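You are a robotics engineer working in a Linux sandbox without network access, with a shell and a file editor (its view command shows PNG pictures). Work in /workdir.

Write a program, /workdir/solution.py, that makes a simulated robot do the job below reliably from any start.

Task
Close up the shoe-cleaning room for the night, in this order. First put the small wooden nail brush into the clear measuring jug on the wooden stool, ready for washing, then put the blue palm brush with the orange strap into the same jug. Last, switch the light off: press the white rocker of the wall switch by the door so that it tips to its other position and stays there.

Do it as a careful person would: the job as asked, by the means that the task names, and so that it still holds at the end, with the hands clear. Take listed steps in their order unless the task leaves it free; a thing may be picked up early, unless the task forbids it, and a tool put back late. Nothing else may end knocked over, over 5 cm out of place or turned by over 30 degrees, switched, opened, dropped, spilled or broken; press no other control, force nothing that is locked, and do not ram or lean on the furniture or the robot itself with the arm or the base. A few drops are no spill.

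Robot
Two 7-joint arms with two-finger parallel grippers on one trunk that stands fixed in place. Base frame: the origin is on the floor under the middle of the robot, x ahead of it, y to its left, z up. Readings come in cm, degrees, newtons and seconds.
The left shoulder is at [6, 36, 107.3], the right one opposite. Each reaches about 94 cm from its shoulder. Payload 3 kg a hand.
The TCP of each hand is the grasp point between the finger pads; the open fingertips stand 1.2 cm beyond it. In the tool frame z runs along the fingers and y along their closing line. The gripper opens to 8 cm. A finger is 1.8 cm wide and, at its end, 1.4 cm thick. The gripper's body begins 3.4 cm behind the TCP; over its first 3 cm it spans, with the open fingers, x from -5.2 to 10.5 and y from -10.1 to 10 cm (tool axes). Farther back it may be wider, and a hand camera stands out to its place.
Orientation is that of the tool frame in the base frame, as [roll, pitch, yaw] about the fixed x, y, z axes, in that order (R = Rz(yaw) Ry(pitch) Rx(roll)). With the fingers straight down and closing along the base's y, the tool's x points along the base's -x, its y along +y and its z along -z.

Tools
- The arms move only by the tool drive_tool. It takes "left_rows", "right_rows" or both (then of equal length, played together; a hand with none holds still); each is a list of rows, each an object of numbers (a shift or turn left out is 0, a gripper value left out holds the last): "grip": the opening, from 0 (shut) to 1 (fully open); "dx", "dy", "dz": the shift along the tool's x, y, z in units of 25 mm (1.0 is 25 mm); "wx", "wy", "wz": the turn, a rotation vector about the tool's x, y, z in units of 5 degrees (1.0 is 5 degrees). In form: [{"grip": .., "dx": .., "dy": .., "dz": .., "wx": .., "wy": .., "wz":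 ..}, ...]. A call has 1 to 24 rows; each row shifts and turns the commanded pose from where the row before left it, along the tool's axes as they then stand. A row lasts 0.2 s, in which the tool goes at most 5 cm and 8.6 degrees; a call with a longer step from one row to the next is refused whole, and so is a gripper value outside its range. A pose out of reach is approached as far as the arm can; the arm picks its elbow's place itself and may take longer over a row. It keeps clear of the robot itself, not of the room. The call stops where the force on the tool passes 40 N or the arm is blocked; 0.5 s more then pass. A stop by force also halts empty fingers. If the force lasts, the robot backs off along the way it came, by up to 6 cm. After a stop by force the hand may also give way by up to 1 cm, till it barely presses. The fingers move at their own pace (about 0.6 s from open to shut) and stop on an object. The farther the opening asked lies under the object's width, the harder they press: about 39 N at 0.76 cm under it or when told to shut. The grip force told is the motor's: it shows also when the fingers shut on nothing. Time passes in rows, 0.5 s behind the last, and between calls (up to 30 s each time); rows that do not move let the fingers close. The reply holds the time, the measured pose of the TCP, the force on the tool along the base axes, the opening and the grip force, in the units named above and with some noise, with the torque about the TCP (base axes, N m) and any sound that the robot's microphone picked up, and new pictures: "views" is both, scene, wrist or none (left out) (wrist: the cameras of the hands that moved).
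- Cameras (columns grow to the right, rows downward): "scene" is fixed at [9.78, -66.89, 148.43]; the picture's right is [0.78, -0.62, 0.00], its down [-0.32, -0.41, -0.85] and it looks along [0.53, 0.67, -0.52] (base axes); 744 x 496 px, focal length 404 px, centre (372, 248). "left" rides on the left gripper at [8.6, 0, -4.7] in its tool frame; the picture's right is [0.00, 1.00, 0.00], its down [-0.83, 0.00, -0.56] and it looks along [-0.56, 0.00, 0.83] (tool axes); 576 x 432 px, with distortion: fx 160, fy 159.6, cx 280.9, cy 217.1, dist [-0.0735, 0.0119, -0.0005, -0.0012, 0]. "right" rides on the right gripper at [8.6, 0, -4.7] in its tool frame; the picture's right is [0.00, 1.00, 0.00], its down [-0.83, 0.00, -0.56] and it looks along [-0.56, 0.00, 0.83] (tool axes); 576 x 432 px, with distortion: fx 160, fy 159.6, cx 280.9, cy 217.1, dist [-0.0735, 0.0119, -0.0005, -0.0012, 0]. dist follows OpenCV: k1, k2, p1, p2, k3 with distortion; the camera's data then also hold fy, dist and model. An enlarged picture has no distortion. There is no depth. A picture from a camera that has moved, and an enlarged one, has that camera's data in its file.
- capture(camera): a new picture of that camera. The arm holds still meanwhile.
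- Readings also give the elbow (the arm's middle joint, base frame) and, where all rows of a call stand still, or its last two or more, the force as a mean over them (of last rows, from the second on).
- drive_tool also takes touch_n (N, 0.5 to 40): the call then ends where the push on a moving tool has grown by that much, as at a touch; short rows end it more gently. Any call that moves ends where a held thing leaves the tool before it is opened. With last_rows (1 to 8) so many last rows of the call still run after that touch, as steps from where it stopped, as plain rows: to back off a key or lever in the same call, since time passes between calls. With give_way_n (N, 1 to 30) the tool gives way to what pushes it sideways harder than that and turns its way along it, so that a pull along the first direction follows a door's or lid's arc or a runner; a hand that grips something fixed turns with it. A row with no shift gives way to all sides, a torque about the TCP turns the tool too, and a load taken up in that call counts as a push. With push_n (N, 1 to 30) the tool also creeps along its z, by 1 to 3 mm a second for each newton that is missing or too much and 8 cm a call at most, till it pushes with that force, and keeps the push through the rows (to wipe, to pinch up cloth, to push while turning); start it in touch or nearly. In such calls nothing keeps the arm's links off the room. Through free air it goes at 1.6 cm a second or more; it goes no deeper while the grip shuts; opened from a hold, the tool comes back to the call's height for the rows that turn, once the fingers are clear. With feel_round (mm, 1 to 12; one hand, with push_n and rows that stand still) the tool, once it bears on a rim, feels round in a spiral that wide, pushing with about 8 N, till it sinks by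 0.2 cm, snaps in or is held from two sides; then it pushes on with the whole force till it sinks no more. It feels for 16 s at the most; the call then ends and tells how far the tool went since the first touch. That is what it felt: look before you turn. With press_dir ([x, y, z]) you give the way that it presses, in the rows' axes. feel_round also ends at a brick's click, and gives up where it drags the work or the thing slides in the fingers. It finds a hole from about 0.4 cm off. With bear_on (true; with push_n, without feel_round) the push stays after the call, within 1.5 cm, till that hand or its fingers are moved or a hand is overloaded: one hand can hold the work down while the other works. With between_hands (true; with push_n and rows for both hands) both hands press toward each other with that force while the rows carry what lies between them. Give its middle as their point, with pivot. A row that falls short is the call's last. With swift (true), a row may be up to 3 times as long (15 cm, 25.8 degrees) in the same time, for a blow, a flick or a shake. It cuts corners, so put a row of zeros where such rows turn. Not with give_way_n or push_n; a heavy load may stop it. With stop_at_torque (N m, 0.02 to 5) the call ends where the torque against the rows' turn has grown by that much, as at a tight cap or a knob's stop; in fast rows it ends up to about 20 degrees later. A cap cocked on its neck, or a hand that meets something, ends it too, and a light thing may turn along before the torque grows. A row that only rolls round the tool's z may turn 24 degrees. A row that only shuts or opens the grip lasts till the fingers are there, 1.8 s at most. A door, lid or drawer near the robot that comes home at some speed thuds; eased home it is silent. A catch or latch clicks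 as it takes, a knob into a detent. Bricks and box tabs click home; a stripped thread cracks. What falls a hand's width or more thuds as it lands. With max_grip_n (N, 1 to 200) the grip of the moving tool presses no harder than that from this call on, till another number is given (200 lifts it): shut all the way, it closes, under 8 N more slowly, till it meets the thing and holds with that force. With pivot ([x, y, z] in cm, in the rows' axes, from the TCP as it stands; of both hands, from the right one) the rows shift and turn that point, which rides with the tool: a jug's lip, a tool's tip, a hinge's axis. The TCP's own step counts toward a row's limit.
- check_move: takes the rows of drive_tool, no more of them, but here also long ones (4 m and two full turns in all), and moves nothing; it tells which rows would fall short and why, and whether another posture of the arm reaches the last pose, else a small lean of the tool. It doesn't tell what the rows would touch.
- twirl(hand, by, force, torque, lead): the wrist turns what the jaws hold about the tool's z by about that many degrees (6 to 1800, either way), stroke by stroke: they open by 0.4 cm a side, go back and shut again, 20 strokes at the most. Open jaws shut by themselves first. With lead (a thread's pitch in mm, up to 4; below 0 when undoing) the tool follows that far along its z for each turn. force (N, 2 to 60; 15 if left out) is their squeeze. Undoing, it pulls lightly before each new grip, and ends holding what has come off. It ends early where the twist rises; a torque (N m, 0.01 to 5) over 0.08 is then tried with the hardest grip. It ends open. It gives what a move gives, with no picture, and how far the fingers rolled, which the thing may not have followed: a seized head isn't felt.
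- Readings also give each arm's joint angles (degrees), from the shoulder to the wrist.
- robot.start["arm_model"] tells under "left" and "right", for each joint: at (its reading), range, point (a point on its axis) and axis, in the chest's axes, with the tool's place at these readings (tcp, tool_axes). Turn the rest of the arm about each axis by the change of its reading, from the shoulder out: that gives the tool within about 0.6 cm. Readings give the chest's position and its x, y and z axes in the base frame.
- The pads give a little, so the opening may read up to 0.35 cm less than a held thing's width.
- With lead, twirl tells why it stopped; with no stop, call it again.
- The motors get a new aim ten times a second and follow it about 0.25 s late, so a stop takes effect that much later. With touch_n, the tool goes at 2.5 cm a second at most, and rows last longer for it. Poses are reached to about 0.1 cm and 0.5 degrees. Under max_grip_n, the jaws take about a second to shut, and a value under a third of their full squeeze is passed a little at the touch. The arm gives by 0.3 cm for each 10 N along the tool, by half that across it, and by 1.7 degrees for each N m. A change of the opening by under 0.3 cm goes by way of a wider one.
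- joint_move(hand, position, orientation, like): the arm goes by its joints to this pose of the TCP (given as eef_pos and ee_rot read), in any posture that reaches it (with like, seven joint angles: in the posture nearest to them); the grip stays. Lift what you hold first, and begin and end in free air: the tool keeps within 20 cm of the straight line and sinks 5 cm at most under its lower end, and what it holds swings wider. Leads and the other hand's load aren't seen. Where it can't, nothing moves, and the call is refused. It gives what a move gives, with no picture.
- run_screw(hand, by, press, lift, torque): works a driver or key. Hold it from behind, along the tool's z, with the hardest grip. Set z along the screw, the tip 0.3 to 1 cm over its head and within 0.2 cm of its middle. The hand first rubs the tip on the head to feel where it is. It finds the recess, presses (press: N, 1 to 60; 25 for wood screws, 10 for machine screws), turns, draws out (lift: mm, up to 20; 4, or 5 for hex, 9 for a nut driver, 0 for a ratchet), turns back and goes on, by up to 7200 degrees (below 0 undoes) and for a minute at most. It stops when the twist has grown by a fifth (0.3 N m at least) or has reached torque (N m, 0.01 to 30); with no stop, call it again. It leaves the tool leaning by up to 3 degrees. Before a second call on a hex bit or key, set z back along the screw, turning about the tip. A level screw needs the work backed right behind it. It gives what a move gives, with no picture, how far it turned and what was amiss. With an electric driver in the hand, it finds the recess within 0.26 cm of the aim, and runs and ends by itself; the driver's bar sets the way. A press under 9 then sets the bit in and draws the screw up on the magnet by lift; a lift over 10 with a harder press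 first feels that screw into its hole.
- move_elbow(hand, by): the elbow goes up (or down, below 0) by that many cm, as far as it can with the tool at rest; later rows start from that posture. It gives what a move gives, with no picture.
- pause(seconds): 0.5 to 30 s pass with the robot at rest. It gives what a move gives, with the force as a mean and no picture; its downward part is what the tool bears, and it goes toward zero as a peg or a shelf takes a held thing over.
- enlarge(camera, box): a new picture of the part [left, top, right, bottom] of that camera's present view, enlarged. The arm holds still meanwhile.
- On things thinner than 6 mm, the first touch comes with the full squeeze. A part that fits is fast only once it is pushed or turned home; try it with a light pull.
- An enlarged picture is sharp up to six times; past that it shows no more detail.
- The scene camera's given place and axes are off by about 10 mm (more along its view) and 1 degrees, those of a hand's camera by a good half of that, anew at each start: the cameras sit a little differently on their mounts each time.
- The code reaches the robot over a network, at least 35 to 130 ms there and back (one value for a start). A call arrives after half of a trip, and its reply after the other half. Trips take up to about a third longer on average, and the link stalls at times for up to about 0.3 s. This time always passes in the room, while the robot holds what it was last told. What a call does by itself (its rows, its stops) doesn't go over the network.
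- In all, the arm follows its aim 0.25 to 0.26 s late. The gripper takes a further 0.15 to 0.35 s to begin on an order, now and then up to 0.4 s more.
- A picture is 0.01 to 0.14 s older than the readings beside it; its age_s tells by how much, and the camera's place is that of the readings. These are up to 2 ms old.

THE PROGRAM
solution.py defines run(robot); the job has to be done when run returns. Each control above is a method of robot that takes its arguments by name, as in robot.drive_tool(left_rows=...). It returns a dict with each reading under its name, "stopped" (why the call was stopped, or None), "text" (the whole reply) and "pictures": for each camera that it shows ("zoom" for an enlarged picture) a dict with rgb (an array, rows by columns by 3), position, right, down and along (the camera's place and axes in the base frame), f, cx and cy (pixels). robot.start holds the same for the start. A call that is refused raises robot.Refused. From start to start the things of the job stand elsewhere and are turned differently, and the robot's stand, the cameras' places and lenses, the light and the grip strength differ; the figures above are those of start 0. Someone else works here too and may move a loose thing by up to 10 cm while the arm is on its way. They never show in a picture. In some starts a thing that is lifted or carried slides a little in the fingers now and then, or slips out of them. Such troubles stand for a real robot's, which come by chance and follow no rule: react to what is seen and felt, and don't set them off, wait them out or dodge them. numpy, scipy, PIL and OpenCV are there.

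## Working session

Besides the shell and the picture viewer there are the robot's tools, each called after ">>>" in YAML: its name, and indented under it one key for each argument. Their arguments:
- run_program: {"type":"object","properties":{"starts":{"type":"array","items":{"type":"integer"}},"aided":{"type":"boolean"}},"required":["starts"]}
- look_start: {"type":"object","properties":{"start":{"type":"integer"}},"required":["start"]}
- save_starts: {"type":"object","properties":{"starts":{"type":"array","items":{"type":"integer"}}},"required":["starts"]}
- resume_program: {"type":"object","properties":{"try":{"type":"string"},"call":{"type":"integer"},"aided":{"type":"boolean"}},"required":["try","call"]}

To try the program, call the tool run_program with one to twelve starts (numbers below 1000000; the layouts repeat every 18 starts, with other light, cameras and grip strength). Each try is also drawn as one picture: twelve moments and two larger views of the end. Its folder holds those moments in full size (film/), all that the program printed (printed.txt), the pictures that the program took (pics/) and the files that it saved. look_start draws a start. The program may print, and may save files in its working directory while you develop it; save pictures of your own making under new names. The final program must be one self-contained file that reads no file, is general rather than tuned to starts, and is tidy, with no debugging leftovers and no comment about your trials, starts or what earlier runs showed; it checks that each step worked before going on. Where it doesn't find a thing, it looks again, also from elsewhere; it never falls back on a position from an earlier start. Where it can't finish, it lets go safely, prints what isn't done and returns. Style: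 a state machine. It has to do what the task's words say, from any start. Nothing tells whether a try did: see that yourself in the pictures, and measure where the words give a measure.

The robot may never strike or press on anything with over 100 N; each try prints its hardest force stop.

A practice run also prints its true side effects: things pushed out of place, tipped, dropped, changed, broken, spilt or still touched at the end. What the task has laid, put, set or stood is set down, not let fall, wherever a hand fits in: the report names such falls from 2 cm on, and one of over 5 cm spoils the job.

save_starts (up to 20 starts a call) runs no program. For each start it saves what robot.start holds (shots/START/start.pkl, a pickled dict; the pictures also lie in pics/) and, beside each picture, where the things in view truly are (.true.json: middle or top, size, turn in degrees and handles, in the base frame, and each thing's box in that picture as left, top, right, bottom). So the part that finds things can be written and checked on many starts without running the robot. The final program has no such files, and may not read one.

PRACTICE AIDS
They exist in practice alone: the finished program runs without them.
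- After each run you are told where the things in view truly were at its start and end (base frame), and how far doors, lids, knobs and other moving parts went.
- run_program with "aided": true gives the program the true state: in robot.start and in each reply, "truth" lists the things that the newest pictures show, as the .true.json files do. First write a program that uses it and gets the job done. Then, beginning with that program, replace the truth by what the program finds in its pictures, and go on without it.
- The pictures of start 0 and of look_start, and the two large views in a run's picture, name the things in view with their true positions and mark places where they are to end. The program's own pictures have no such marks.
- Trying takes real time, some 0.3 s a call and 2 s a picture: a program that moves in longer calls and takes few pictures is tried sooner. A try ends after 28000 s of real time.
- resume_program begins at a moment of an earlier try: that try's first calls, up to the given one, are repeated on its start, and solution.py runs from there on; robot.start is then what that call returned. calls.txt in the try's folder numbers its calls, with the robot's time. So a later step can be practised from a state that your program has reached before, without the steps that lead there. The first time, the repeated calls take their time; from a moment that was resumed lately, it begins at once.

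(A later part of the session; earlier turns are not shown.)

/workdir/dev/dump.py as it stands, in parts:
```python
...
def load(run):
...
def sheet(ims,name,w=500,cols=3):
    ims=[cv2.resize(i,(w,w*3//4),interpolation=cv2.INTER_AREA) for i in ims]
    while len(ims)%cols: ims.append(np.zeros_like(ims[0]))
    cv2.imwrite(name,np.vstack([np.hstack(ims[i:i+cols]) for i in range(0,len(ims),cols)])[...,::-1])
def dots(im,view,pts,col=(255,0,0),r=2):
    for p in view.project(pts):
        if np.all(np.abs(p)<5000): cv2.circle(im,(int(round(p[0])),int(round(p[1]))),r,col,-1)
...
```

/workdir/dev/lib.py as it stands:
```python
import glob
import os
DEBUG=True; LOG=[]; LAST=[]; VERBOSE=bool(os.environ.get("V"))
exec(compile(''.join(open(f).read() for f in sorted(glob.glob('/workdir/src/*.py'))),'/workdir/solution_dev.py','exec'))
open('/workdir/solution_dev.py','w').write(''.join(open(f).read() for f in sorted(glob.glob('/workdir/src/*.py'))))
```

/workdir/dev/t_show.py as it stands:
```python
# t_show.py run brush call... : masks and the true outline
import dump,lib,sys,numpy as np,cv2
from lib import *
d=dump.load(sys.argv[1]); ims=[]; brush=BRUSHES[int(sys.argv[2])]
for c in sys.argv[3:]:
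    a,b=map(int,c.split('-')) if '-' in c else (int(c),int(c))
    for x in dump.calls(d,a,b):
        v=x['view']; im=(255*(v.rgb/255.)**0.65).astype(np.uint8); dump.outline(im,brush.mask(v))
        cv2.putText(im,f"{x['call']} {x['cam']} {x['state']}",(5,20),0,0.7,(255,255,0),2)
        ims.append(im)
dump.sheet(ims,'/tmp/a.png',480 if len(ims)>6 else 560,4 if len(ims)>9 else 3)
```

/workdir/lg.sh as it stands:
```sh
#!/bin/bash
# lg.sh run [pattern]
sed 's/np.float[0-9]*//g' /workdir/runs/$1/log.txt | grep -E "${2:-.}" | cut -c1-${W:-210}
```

View /tmp/a.png

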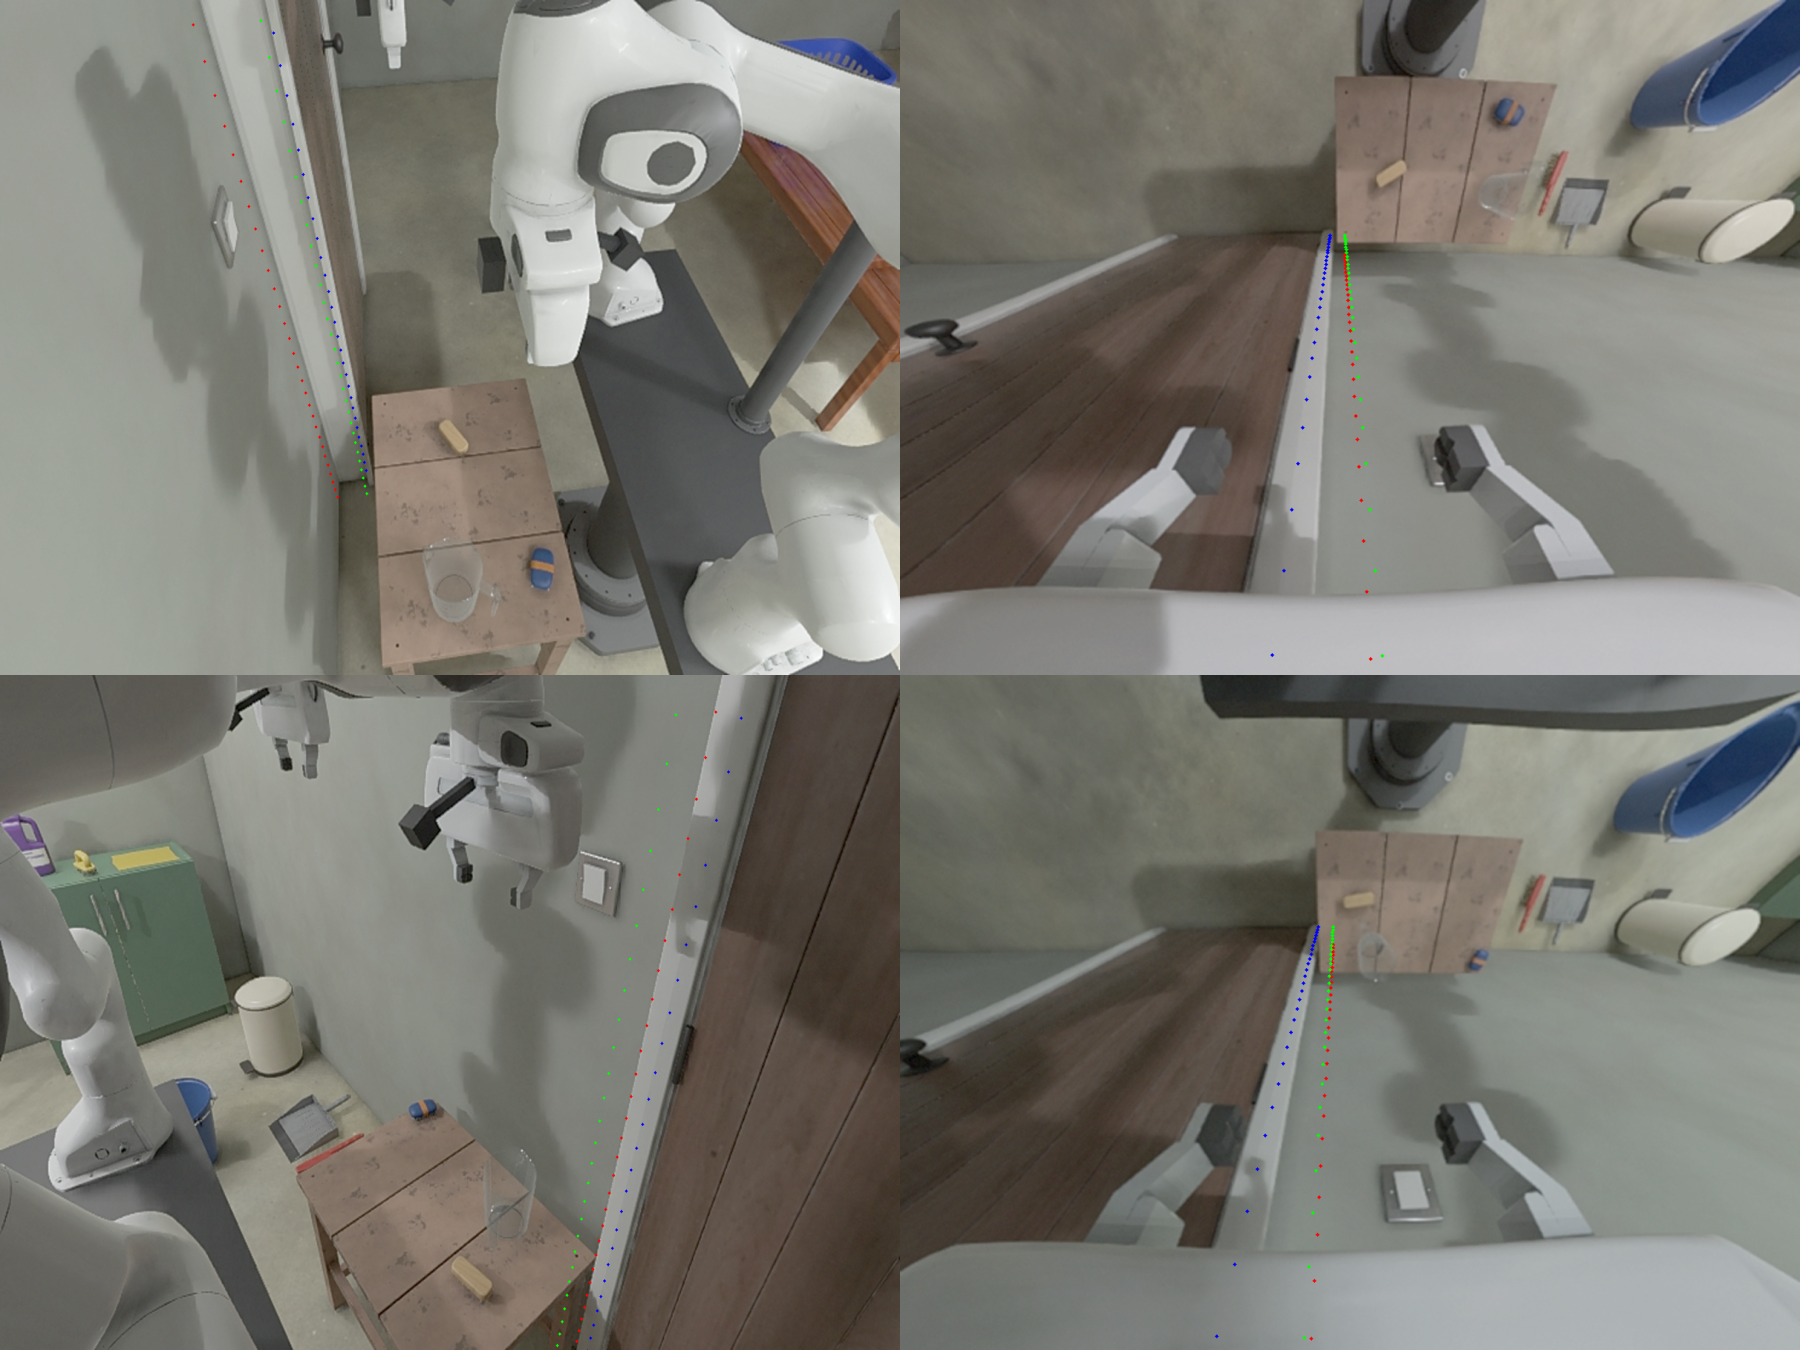

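```bash
cd /workdir/dev; cat > t_frame2.py <<'E'
import lib,sys,numpy as np,cv2,dump
from lib import *
ims=[]
D,A,W=map(float,sys.argv[1:4])
for run,cs in (('013_start15',(18,19,20,21,144,145,146)),('011_start0',(18,19,20,21))):
    d=dump.load(run); sw=d['switch']
    for x in d['shots']:
        if x['call'] not in cs: continue
        v=x['view']; im=(255*(v.rgb/255.)**0.55).astype(np.uint8)
        for (dx,y,col) in ((1.3,-A,(255,0,0)),(1.3-D,-A,(0,255,0)),(1.3-D,-A-W,(0,0,255))):
            dump.dots(im,v,np.array([(sw[0]+dx,sw[1]+y,z) for z in range(0,200,3)]),col,2)
        cv2.putText(im,f"{run} {x['call']} {x['cam']}",(5,20),0,0.7,(255,255,0),2)
        ims.append(im)
dump.sheet(ims,'/tmp/a.png',600,3)
E
python t_frame2.py 11.5 19.5 7; grep -h "  switch " ../runs/*/log.txt | cut -c1-100; python - <<'E'
import json,glob
for s in range(18):
    T={t['name']:t for f in glob.glob(f'/workdir/shots/{s}/pics/*.true.json') for t in [v for v in json.load(open(f)).values() if isinstance(v,list)][0]}
    print(s,[ (k[:4],T[k]['centre'][:2],T[k].get('yaw')) for k in sorted(T)], T['light switch rocker']['pivot'])
E
```

```text
[33s c25]      switch [ 88.69 -14.96 119.36] 1 [88.7, -15.0, 119.3]
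[34s c25]      switch [ 83.86 -15.07 119.29] 1 [83.7, -15.0, 119.3]
[34s c25]      switch [ 83.76 -10.14 119.29] 1 [83.7, -10.0, 119.3]
[34s c25]      switch [ 73.83 -19.93 119.25] 1 [73.7, -20.0, 119.3]
[33s c25]      switch [ 73.51 -14.96 119.35] 1 [73.7, -15.0, 119.3]
[34s c25]      switch [ 78.76 -19.96 119.22] 1 [78.7, -20.0, 119.3]
[35s c25]      switch [ 83.79 -14.94 119.61] 1 [83.7, -15.0, 119.3]
[32s c25]      switch [ 78.44 -20.03 119.39] 1 [78.7, -20.0, 119.3]
[34s c25]      switch [ 88.54 -15.07 119.32] 1 [88.7, -15.0, 119.3]
[35s c25]      switch [ 83.9  -15.06 119.19] 1 [83.7, -15.0, 119.3]
[34s c25]      switch [ 88.59 -15.04 119.35] 1 [88.7, -15.0, 119.3]
[35s c25]      switch [ 78.51 -19.99 119.41] 1 [78.7, -20.0, 119.3]
[32s c25]      switch [ 78.65 -15.06 119.33] 1 [78.7, -15.0, 119.3]
0 [('blue', [71.6, 24.7], -15.0), ('ligh', [83.6, -15.0], None), ('meas', [66.4, -15.0], -154.0), ('nail', [52.1, -20.2], -80.0)] [83.7, -15.0, 119.3]
1 [('blue', [38.3, 20.3], 110.0), ('ligh', [78.6, -20.0], None), ('meas', [68.9, -15.1], -5.0), ('nail', [48.0, -13.4], 143.0)] [78.7, -20.0, 119.3]
2 [('blue', [38.1, 15.4], -12.0), ('ligh', [88.6, -15.0], None), ('meas', [64.5, -4.2], -89.0), ('nail', [37.6, 3.6], 8.0)] [88.7, -15.0, 119.3]
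3 [('blue', [53.2, -2.1], 113.0), ('ligh', [83.6, -20.0], None), ('meas', [74.3, -0.9], 20.0), ('nail', [46.6, -29.2], -98.0)] [83.7, -20.0, 119.3]
4 [('blue', [32.5, 12.5], -62.0), ('ligh', [88.6, -15.0], None), ('meas', [57.1, 9.7], 11.0), ('nail', [47.7, -22.0], 10.0)] [88.7, -15.0, 119.3]
5 [('blue', [28.2, -1.7], 8.0), ('ligh', [78.6, -20.0], None), ('meas', [56.5, 2.1], 143.0), ('nail', [42.5, -27.0], -117.0)] [78.7, -20.0, 119.3]
6 [('blue', [60.9, 17.3], 74.0), ('ligh', [78.6, -15.0], None), ('meas', [35.4, 2.9], 72.0), ('nail', [51.0, -9.4], -29.0)] [78.7, -15.0, 119.3]
7 [('blue', [77.5, 30.0], 113.0), ('ligh', [83.6, -15.0], None), ('meas', [74.2, 9.5], 100.0), ('nail', [72.5, -19.9], -147.0)] [83.7, -15.0, 119.3]
8 [('blue', [62.2, 24.1], 115.0), ('ligh', [83.6, -15.0], None), ('meas', [63.5, 2.3], 89.0), ('nail', [53.1, -23.9], -50.0)] [83.7, -15.0, 119.3]
9 [('blue', [34.3, 14.6], 129.0), ('ligh', [83.6, -20.0], None), ('meas', [49.7, 16.1], 60.0), ('nail', [45.2, -32.8], -29.0)] [83.7, -20.0, 119.3]
10 [('blue', [44.3, 6.4], 25.0), ('ligh', [83.6, -15.0], None), ('meas', [49.0, 21.3], 163.0), ('nail', [61.0, -10.2], -92.0)] [83.7, -15.0, 119.3]
11 [('blue', [29.8, 12.1], -115.0), ('ligh', [83.6, -10.0], None), ('meas', [46.9, 2.7], 118.0), ('nail', [45.6, -20.4], -62.0)] [83.7, -10.0, 119.3]
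12 [('blue', [26.9, 19.5], -41.0), ('ligh', [73.6, -20.0], None), ('meas', [45.2, 9.2], -1.0), ('nail', [28.1, -11.1], -90.0)] [73.7, -20.0, 119.3]
13 [('blue', [61.9, 9.8], -12.0), ('ligh', [73.6, -20.0], None), ('meas', [42.6, 2.0], 78.0), ('nail', [38.3, -28.3], 174.0)] [73.7, -20.0, 119.3]
14 [('blue', [45.0, 11.7], -100.0), ('ligh', [73.6, -15.0], None), ('meas', [56.9, 10.4], -83.0), ('nail', [52.5, -21.7], -89.0)] [73.7, -15.0, 119.3]
15 [('blue', [31.2, 15.8], 71.0), ('ligh', [83.6, -15.0], None), ('meas', [50.3, 18.8], 147.0), ('nail', [47.2, -16.7], -60.0)] [83.7, -15.0, 119.3]
16 [('blue', [43.1, 10.1], 129.0), ('ligh', [83.6, -15.0], None), ('meas', [69.7, 3.7], -96.0), ('nail', [53.0, -17.5], -89.0)] [83.7, -15.0, 119.3]
17 [('blue', [44.2, 11.1], -13.0), ('ligh', [78.6, -20.0], None), ('meas', [52.1, -0.2], 8.0), ('nail', [39.4, -22.3], 86.0)] [78.7, -20.0, 119.3]
```

View /tmp/a.png

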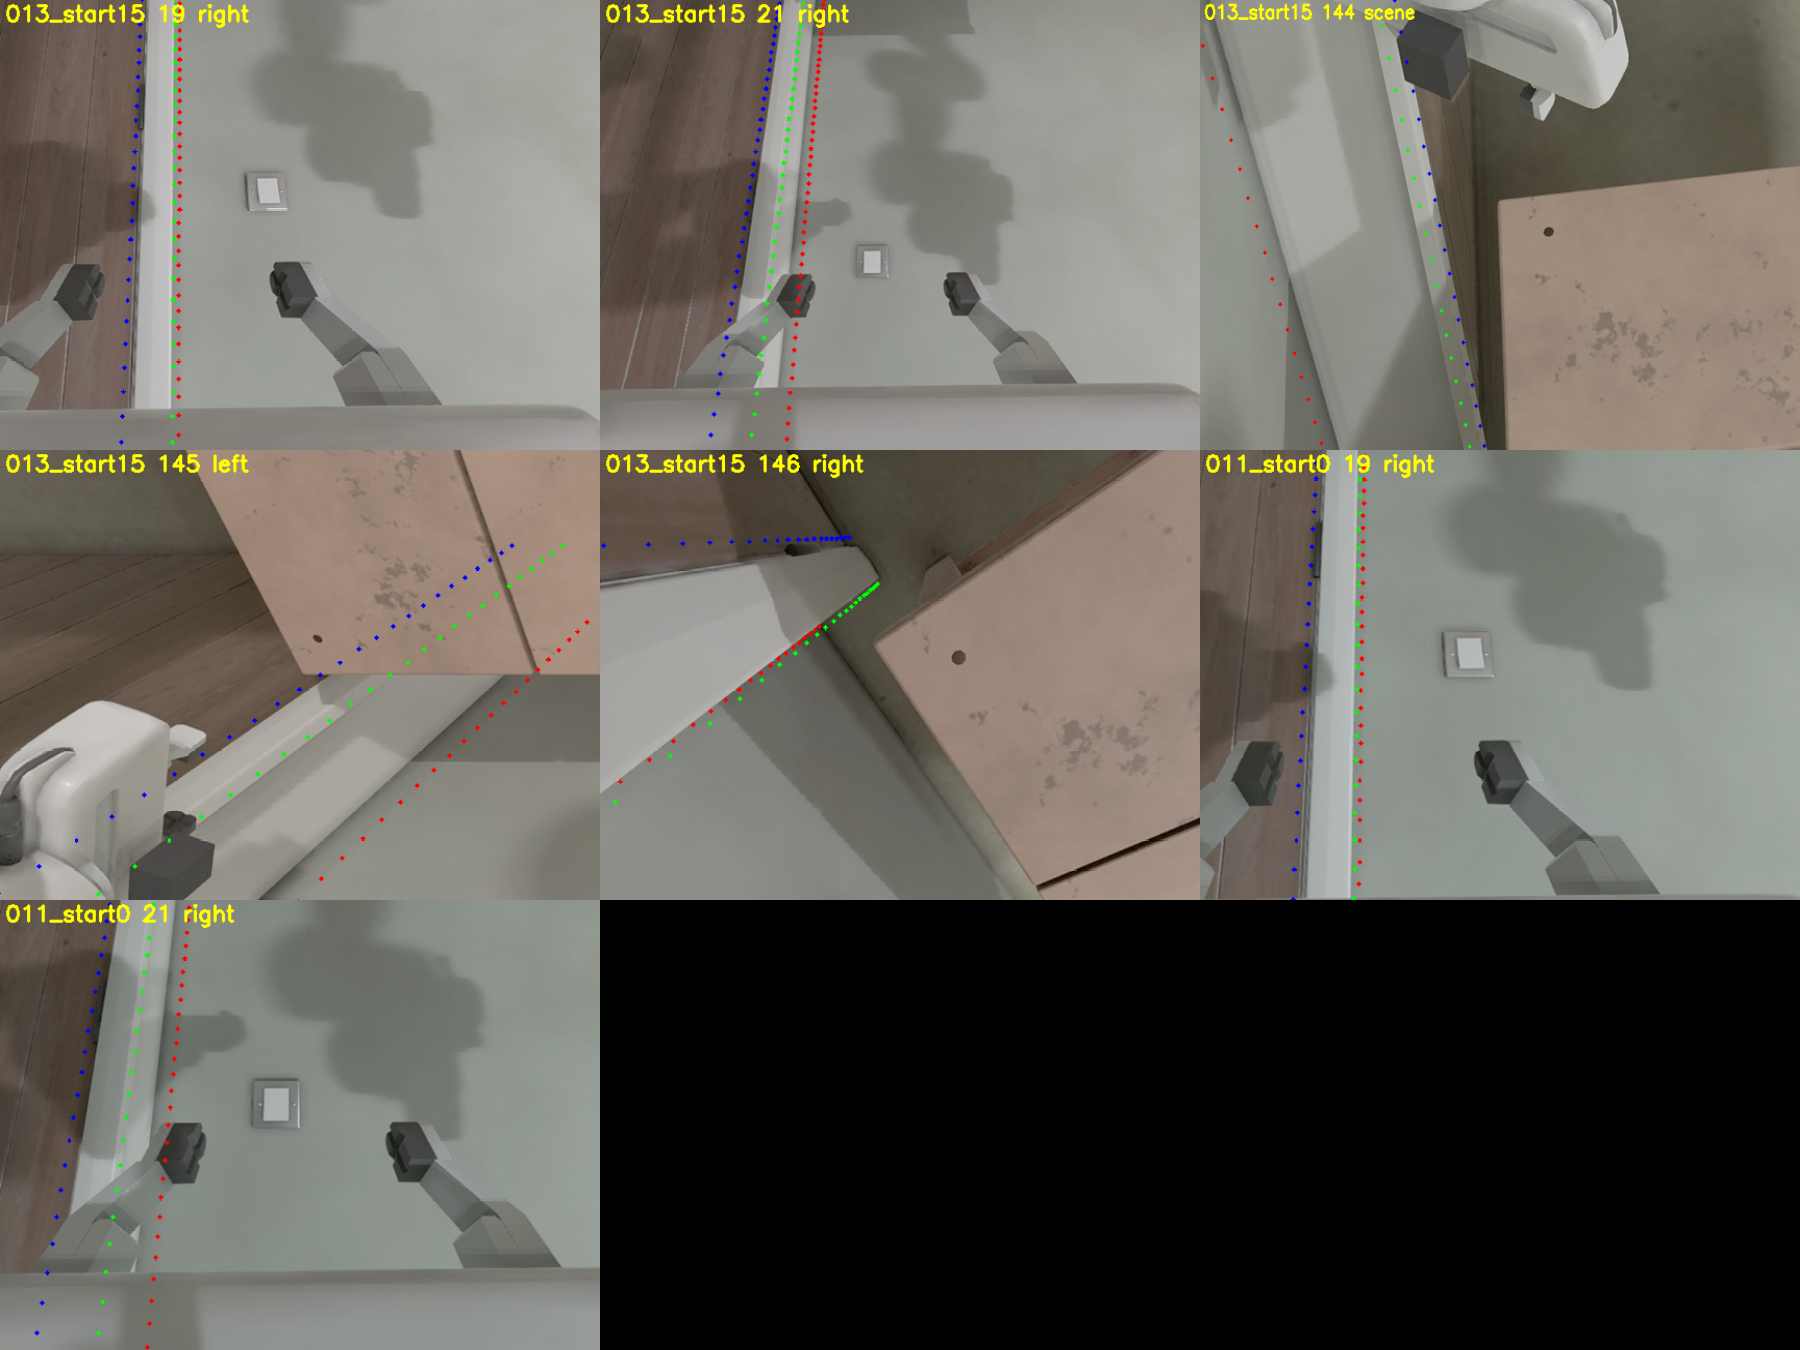

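```bash
cd /workdir; W=200 ./lg.sh 013_start6 '.' | grep -v -E "inhand|check (left|right)|     jug " | awk '/EXP drop/{n++} n>=1' | sed -n '1,150p' | grep -v "find nail" | cut -c1-190 | sed -n '1,95p'
```

```text
[60s c56] EXP drop nail brush [42.87 -2.62 67.52] 9.114178968252704 0 0
[66s c58]    ! drive_tool None thud {'right': ([42.84, -2.53, 69.83], 4.27)}
[77s c70] take_stock cpu 1.0 right [41.93, -29.89, 111.9] [179.9, 0.2, -179.8] w 4.27 q [-26 -41  30 144  20  74  -9] aimerr [-0.07  0.11 -0.1 ]
[77s c70]      find palm brush 0.0 1.6 1.0 [60.9 17.3 51.7] 1.0
[77s c70]      nail brush [42.9  -2.47 52.51] up 1.0 err [0.   0.03] 0.2 true z 51.7 0
[77s c70]      palm brush [60.92 17.25 51.71] up 1.0 err [ 0.02 -0.05] 0.6 true z 51.4 0
[77s c70] approach cpu 0.6 right [41.93, -29.89, 111.9] [179.9, 0.2, -179.8] w 4.27 q [-26 -41  30 144  20  74  -9] aimerr [-0.07  0.11 -0.1 ]
[77s c70]      nail brush [42.9  -2.47 52.51] up 1.0 err [0.   0.03] 0.2 true z 51.7 0
[77s c70]      palm brush [60.92 17.25 51.71] up 1.0 err [ 0.02 -0.05] 0.6 true z 51.4 0
[103s c83] push_clear cpu 3.2 right [43.48, -6.46, 52.25] [-180.0, 29.9, -60.9] w 7.97 q [-17  86  31 109 -50  10 -76] aimerr [-0.03  0.01 -0.05]
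[103s c83]      nail brush [42.91 -2.51 52.43] up 1.0 err [-2.89 -4.11] 5.9 true z 51.7 0
[103s c83]      palm brush [60.92 17.25 51.71] up 1.0 err [ 0.02 -0.05] 0.6 true z 51.4 0
[111s c94] take_stock cpu 0.9 right [41.95, -29.84, 112.0] [180.0, -0.1, -180.0] w 7.97 q [-27 -41  31 144  20  74  -9] aimerr [-0.05  0.16  0.  ]
[111s c94]      find palm brush 0.0 1.6 1.0 [60.9 17.2 51.7] 1.0
[111s c94]      nail brush [45.81  1.69 52.58] up 1.0 err [0.01 0.09] 0.5 true z 51.7 0
[111s c94]      palm brush [60.92 17.25 51.71] up 1.0 err [ 0.02 -0.05] 0.8 true z 51.4 0
[121s c99] approach cpu 0.6 left [46.64, 2.8, 69.14] [-179.9, 30.1, 33.3] w 6.7 q [  -2   53   32  116   -1   33 -122] aimerr [ 0.01 -0.    0.08]
[121s c99]      grasp cost 5.3 [46.63  2.8  52.48] tilt 30
[121s c99]      nail brush [45.81  1.69 52.58] up 1.0 err [0.01 0.09] 0.5 true z 51.7 0
[121s c99]      palm brush [60.92 17.25 51.71] up 1.0 err [ 0.02 -0.05] 0.8 true z 51.4 0
[133s c113] close_in cpu 2.4 left [46.71, 2.87, 52.36] [180.0, 30.1, 33.3] w 6.7 q [   5   78   25   96   -6   28 -126] aimerr [0.01 0.02 0.11]
[133s c113]      nail brush [45.87  1.74 52.35] up 1.0 err [0.07 0.14] 0.2 true z 51.7 0
[133s c113]      palm brush [60.92 17.25 51.71] up 1.0 err [ 0.02 -0.05] 0.8 true z 51.4 0
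[136s c115] pick_up cpu 0.0 left [46.64, 2.83, 55.29] [-179.9, 30.1, 33.3] w 3.55 q [   4   73   26  101   -4   28 -126] aimerr [-0.06 -0.02  0.04]
[136s c115]      palm brush [60.92 17.25 51.71] up 1.0 err [ 0.02 -0.05] 0.8 true z 51.4 0
[136s c115]      held [-1.18  0.47  0.56] pitch -27 at [45.81  1.72 55.39] true [45.8, 2.3, 54.7] 0
[140s c117] carry cpu 0.1 left [35.23, 2.23, 73.05] [179.8, -9.8, 24.9] w 3.55 q [ 60  30 -12 143 -33   6 -73] aimerr [0.04 0.03 0.07]
[140s c117]      release cost -2.2 [35.19  2.2  63.52]
[140s c117]      palm brush [60.92 17.25 51.71] up 1.0 err [ 0.02 -0.05] 0.8 true z 51.4 0
[140s c117]      held [-1.18  0.47  0.56] pitch -27 at [34.47  1.35 72.3 ] true [34.9, 2.1, 71.9] 40
[140s c123] take_aim cpu 0.8 left [35.23, 2.23, 73.05] [179.8, -9.8, 24.9] w 3.55 q [ 60  30 -12 143 -33   6 -73] aimerr [0.04 0.03 0.07]
[140s c123]      release cost -1.7 [35.07  1.84 62.77]
[140s c123]      held nail brush 1.0 [0.92 0.26]
[140s c123]      palm brush [60.92 17.25 51.71] up 1.0 err [ 0.02 -0.05] 0.8 true z 51.4 0
[140s c123]      held [-0.78  0.27 -0.24] pitch -22 at [34.61  1.64 73.15] true [34.9, 2.1, 72.0] 40
[152s c131] put_in cpu 0.5 left [35.04, 1.78, 66.82] [179.8, -9.8, 24.9] w 4.27 q [ 63  42 -15 137 -34   0 -69] aimerr [-0.03 -0.06  0.05]
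[152s c131]      palm brush [60.92 17.25 51.71] up 1.0 err [ 0.02 -0.05] 0.8 true z 51.4 0
[154s c136] check_jug cpu 0.4 left [35.05, 1.82, 72.82] [-179.8, -10.0, 24.9] w 7.94 q [ 61  31 -12 142 -31   6 -74] aimerr [-0.02 -0.02  0.05]
[154s c136]      injug nail brush [0, 260, 160] 78
[154s c136]      palm brush [60.92 17.25 51.71] up 1.0 err [ 0.02 -0.05] 0.8 true z 51.4 0
[162s c147] take_stock cpu 1.2 left [42.13, 30.08, 111.87] [-179.8, 0.1, 179.9] w 7.94 q [  9 -35   0 145   0  70   9] aimerr [ 0.13  0.08 -0.13]
[162s c147]      find palm brush 0.0 1.6 1.0 [60.9 17.2 51.7] 1.0
[162s c147]      palm brush [60.9  17.23 51.73] up 1.0 err [ 0.   -0.07] 0.8 true z 51.4 0
[170s c151] approach cpu 0.6 left [60.95, 17.21, 68.5] [-179.8, -0.2, 74.8] w 7.94 q [ 10  48   8 113 -17  21 -75] aimerr [ 0.05 -0.02 -0.22]
[170s c151]      grasp cost 0.9 [60.9  17.23 51.72] tilt 0
[170s c151]      palm brush [60.9  17.23 51.73] up 1.0 err [ 0.   -0.07] 0.8 true z 51.4 0
[182s c165] close_in cpu 2.3 left [60.82, 17.28, 51.58] [-179.8, -0.2, 74.8] w 7.94 q [ 13  74   4  92 -17  14 -75] aimerr [-0.04 -0.05 -0.14]
[182s c165]      refind palm brush 1.0 [0.11 0.01]
[182s c165]      refind palm brush 1.0 [0.08 0.01]
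[182s c165]      palm brush [60.86 17.33 51.65] up 1.0 err [-0.04  0.03] 0.7 true z 51.4 0
[185s c167] pick_up cpu 0.0 left [60.82, 17.28, 54.57] [-179.9, -0.2, 74.7] w 4.8 q [ 13  70   4  97 -17  14 -74] aimerr [-0.04 -0.05 -0.15]
[185s c167]      held [-0.    0.    0.07] pitch 1 at [60.82 17.28 54.5 ] true [60.8, 17.3, 54.4] 0
[185s c168] EXP drop palm brush [34.64 -7.28 67.52] 9.12216755597691 0 0
[191s c170]    ! drive_tool None thud {'left': ([34.68, -7.25, 69.15], 5.49)}
[222s c199]   TROUBLE Trouble('the palm brush is not to be seen')
[222s c199] take_stock cpu 2.5 right [45.2, -6.04, 87.99] [180.0, -20.0, 130.0] w 7.97 q [-19  18  52 137  10  35  73] aimerr [-0.05  0.21 -0.03]
[222s c199]      find palm brush 0.0 0.25 0.61 [ 24.2 -21.1  52.5] 0.01
[222s c199]      find palm brush 14.5 0.88 0.36 [23.5 29.  66.3] 1.0
[222s c199]      injug palm brush [0, 0, 0] 0
[222s c199]      find palm brush 14.5 0.88 0.36 [23.5 28.9 66.3] 1.0
[222s c199]      injug palm brush [0, 0, 0] 0
[222s c199]      find palm brush 14.5 0.88 0.36 [23.5 29.  66.3] 1.0
[222s c199]      find palm brush 14.5 0.33 0.25 [30.5 31.9 66.3] 1.0
[222s c199]      injug palm brush [0, 0, 0] 0
[222s c199]      find palm brush 0.0 0.31 0.64 [ 23.8 -23.   51.1] -1.0
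[222s c199]      find palm brush 14.5 1.0 0.42 [26.8 32.6 66.3] 1.0
[222s c199]      find palm brush 14.5 1.0 0.72 [32.4 12.6 73.3] 0.65
[222s c199]      find palm brush 14.5 0.43 0.31 [30.4 17.8 67.1] -0.0
[222s c199]      injug palm brush [0, 0, 0] 0
[222s c199]      find palm brush 0.0 0.26 0.61 [ 23.9 -22.5  51.8] 1.0
[222s c199]      injug palm brush [0, 0, 0] 0
[224s c200] recover cpu 0.0 right [45.19, -6.14, 87.98] [-179.9, -19.9, 129.9] w 7.97 q [-20  18  52 137  10  35  73] aimerr [-0.06  0.11 -0.04]
[248s c227]   TROUBLE Trouble('the palm brush is not to be seen')
[248s c227] take_stock cpu 2.6 right [45.26, -6.04, 87.95] [-180.0, -19.9, 130.3] w 7.97 q [  8  12  25 136  24  38  62] aimerr [ 0.01  0.21 -0.07]
[248s c227]      find palm brush 0.0 0.23 0.61 [ 24.2 -21.1  52.5] 0.01
[248s c227]      find palm brush 14.5 0.87 0.36 [23.5 29.  66.3] 1.0
[248s c227]      injug palm brush [0, 0, 0] 0
[248s c227]      find palm brush 14.5 0.88 0.28 [24.8 29.1 66.3] 1.0
[248s c227]      injug palm brush [0, 0, 0] 0
[248s c227]      find palm brush 14.5 0.88 0.36 [23.5 29.  66.3] 1.0
[248s c227]      find palm brush 14.5 0.33 0.06 [33.3 26.5 66.3] 1.0
[248s c227]      injug palm brush [0, 0, 0] 0
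[248s c227]      find palm brush 0.0 0.28 0.58 [ 23.8 -23.1  51.1] -1.0
[248s c227]      find palm brush 14.5 1.0 0.39 [26.8 32.5 66.3] 1.0
[248s c227]      find palm brush 14.5 1.0 0.33 [30.4 18.1 67.1] -0.0
[248s c227]      find palm brush 14.5 0.42 0.33 [30.4 18.  67.1] -0.0
[248s c227]      injug palm brush [0, 0, 0] 0
[248s c227]      find palm brush 0.0 0.23 0.61 [ 23.9 -22.6  51.8] 1.0
[248s c227]      injug palm brush [0, 0, 0] 0
[250s c228] recover cpu 0.0 right [45.21, -6.07, 87.96] [-180.0, -19.8, 130.2] w 7.97 q [  8  12  25 136  24  38  63] aimerr [-0.04  0.18 -0.06]
[274s c255]   TROUBLE Trouble('the palm brush is not to be seen')
[274s c255] take_stock cpu 2.6 right [45.26, -6.04, 88.0] [-179.9, -19.7, 129.9] w 7.97 q [ 27  11   6 136  30  40  59] aimerr [ 0.01  0.21 -0.02]
[274s c255]      find palm brush 0.0 0.24 0.56 [ 24.2 -21.   52.5] 0.01
[274s c255]      find palm brush 14.5 0.88 0.36 [23.5 29.  66.3] 1.0
[274s c255]      injug palm brush [0, 0, 0] 0
```

View /workdir/runs/013_start6/film.png

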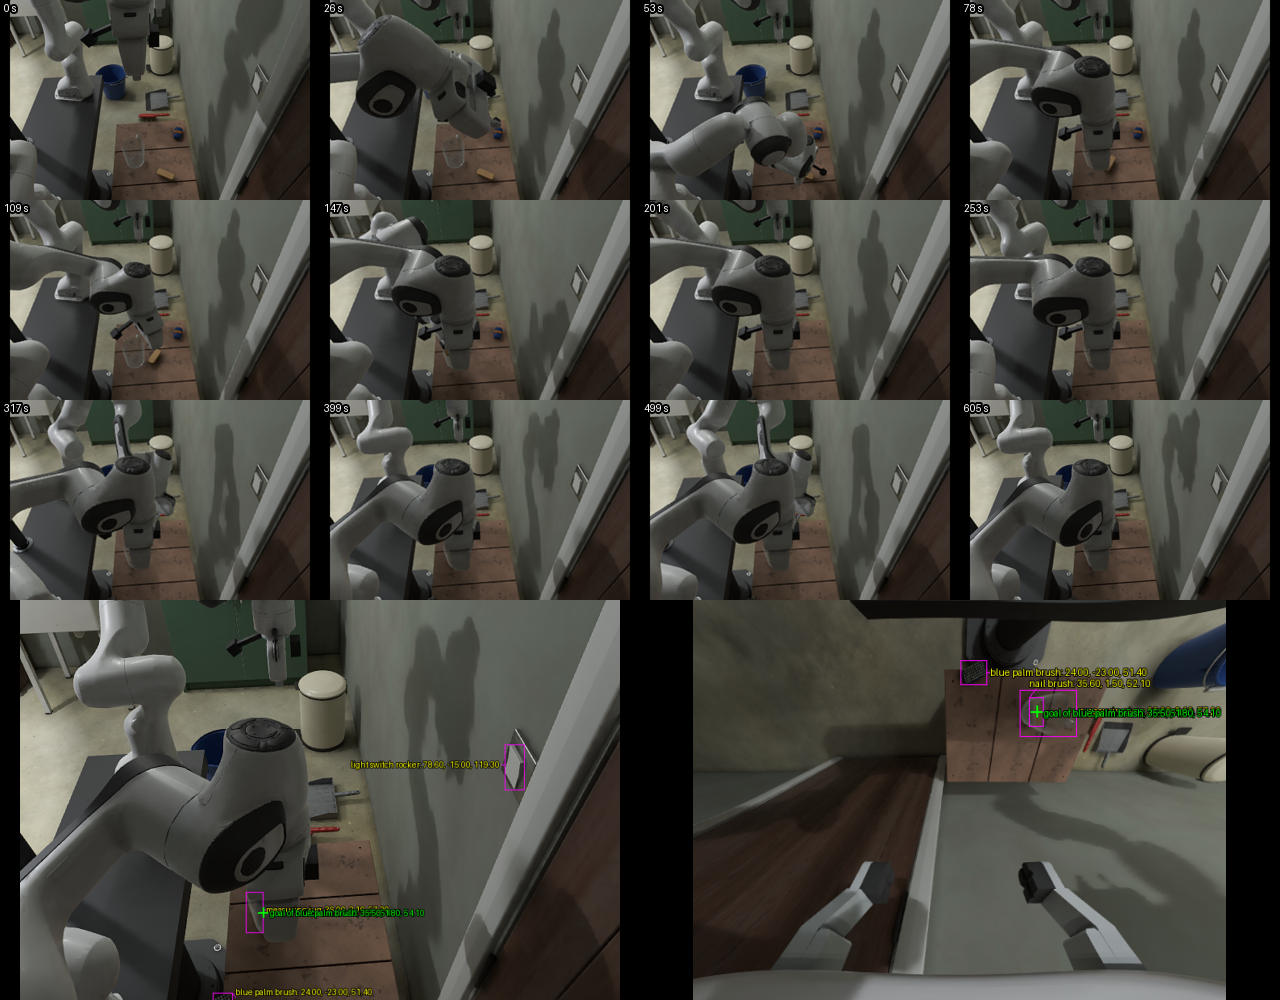

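```bash
cd /workdir/dev; python t_show.py 013_start6 1 176-199; cd ..; W=200 ./lg.sh 013_start6 'push_clear|approach|TROUBLE|!|  palm brush' | tail -40 | cut -c1-200 | grep -v "not to be seen" | head -30
```

```text
[162s c147]      palm brush [60.9  17.23 51.73] up 1.0 err [ 0.   -0.07] 0.8 true z 51.4 0
[170s c151] approach cpu 0.6 left [60.95, 17.21, 68.5] [-179.8, -0.2, 74.8] w 7.94 q [ 10  48   8 113 -17  21 -75] aimerr [ 0.05 -0.02 -0.22]
[170s c151]      palm brush [60.9  17.23 51.73] up 1.0 err [ 0.   -0.07] 0.8 true z 51.4 0
[182s c165]      palm brush [60.86 17.33 51.65] up 1.0 err [-0.04  0.03] 0.7 true z 51.4 0
[191s c170]    ! drive_tool None thud {'left': ([34.68, -7.25, 69.15], 5.49)}
[365s c354]      palm brush [ 24.07 -22.73  50.69] up 0.92 err [0.17 0.27] -11.0 true z 51.4 180
[365s c354] approach cpu 0.5 left [45.29, 8.49, 87.83] [-179.8, -0.3, 130.0] w 5.49 q [ 134  -47 -100  136  -62   54   26] aimerr [ 0.04 -0.26 -0.19]
[365s c354]      palm brush [ 24.07 -22.73  50.69] up 0.92 err [0.17 0.27] -11.0 true z 51.4 180
[389s c367]    ! drive_tool stopped in row 19 (right hand): the force on the tool changed by as much as was asked; the commanded pose now lies on the row's line, as far along as the tool got None {'ri
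[389s c367]   TROUBLE Trouble("the right hand did not get there: stopped in row 19 (right hand): the force on the tool changed by as much as was asked; the commanded pose now lies on the row's line, a
[389s c367] push_clear cpu 2.0 right [22.96, -11.46, 51.24] [180.0, 0.1, -2.2] w 7.97 q [ 163  -86 -147  129 -132   46  -51] aimerr [0. 0. 0.]
[389s c367]      palm brush [ 24.14 -22.68  50.74] up 0.93 err [0.24 0.32] 0.7 true z 51.4 180
[390s c368]      palm brush [ 24.14 -22.68  50.74] up 0.93 err [0.24 0.32] 0.7 true z 51.4 180
[457s c439]      palm brush [ 24.02 -22.69  50.94] up 0.94 err [0.12 0.31] -7.7 true z 51.4 180
[457s c439] approach cpu 0.5 left [45.25, 8.39, 87.76] [-179.8, -0.1, 130.3] w 5.49 q [133 -50 -99 136 -65  57  28] aimerr [ 0.   -0.36 -0.26]
[457s c439]      palm brush [ 24.02 -22.69  50.94] up 0.94 err [0.12 0.31] -7.7 true z 51.4 180
[480s c451]    ! drive_tool stopped in row 19 (right hand): the force on the tool changed by as much as was asked; the commanded pose now lies on the row's line, as far along as the tool got None {'ri
[480s c451]   TROUBLE Trouble("the right hand did not get there: stopped in row 19 (right hand): the force on the tool changed by as much as was asked; the commanded pose now lies on the row's line, a
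[480s c451] push_clear cpu 1.9 right [20.9, -19.41, 50.66] [-180.0, 30.0, -13.6] w 7.97 q [ 132  -94 -152  130 -101   43  -91] aimerr [0. 0. 0.]
[480s c451]      palm brush [ 23.89 -22.55  50.91] up 0.94 err [-0.11  0.45] -0.2 true z 51.5 180
[481s c452]      palm brush [ 23.89 -22.55  50.91] up 0.94 err [-0.11  0.45] -0.2 true z 51.5 180
[549s c523]      palm brush [ 24.17 -22.67  50.68] up 0.88 err [0.17 0.33] -12.8 true z 51.4 180
[549s c523] approach cpu 0.4 left [45.3, 8.2, 87.81] [-180.0, -0.2, 130.0] w 5.49 q [134 -50 -99 136 -64  57  28] aimerr [ 0.05 -0.55 -0.21]
[549s c523]      palm brush [ 24.17 -22.67  50.68] up 0.88 err [0.17 0.33] -12.8 true z 51.4 180
[549s c523]   TROUBLE Trouble('there is no way to get at the palm brush')
[549s c523] push_clear cpu 1.2 left [45.3, 8.2, 87.81] [-180.0, -0.2, 130.0] w 5.49 q [134 -50 -99 136 -64  57  28] aimerr [ 0.05 -0.55 -0.21]
[549s c523]      palm brush [ 24.17 -22.67  50.68] up 0.88 err [0.17 0.33] -12.8 true z 51.4 180
[552s c524]      palm brush [ 24.17 -22.67  50.68] up 0.88 err [0.17 0.33] -12.8 true z 51.4 180
```

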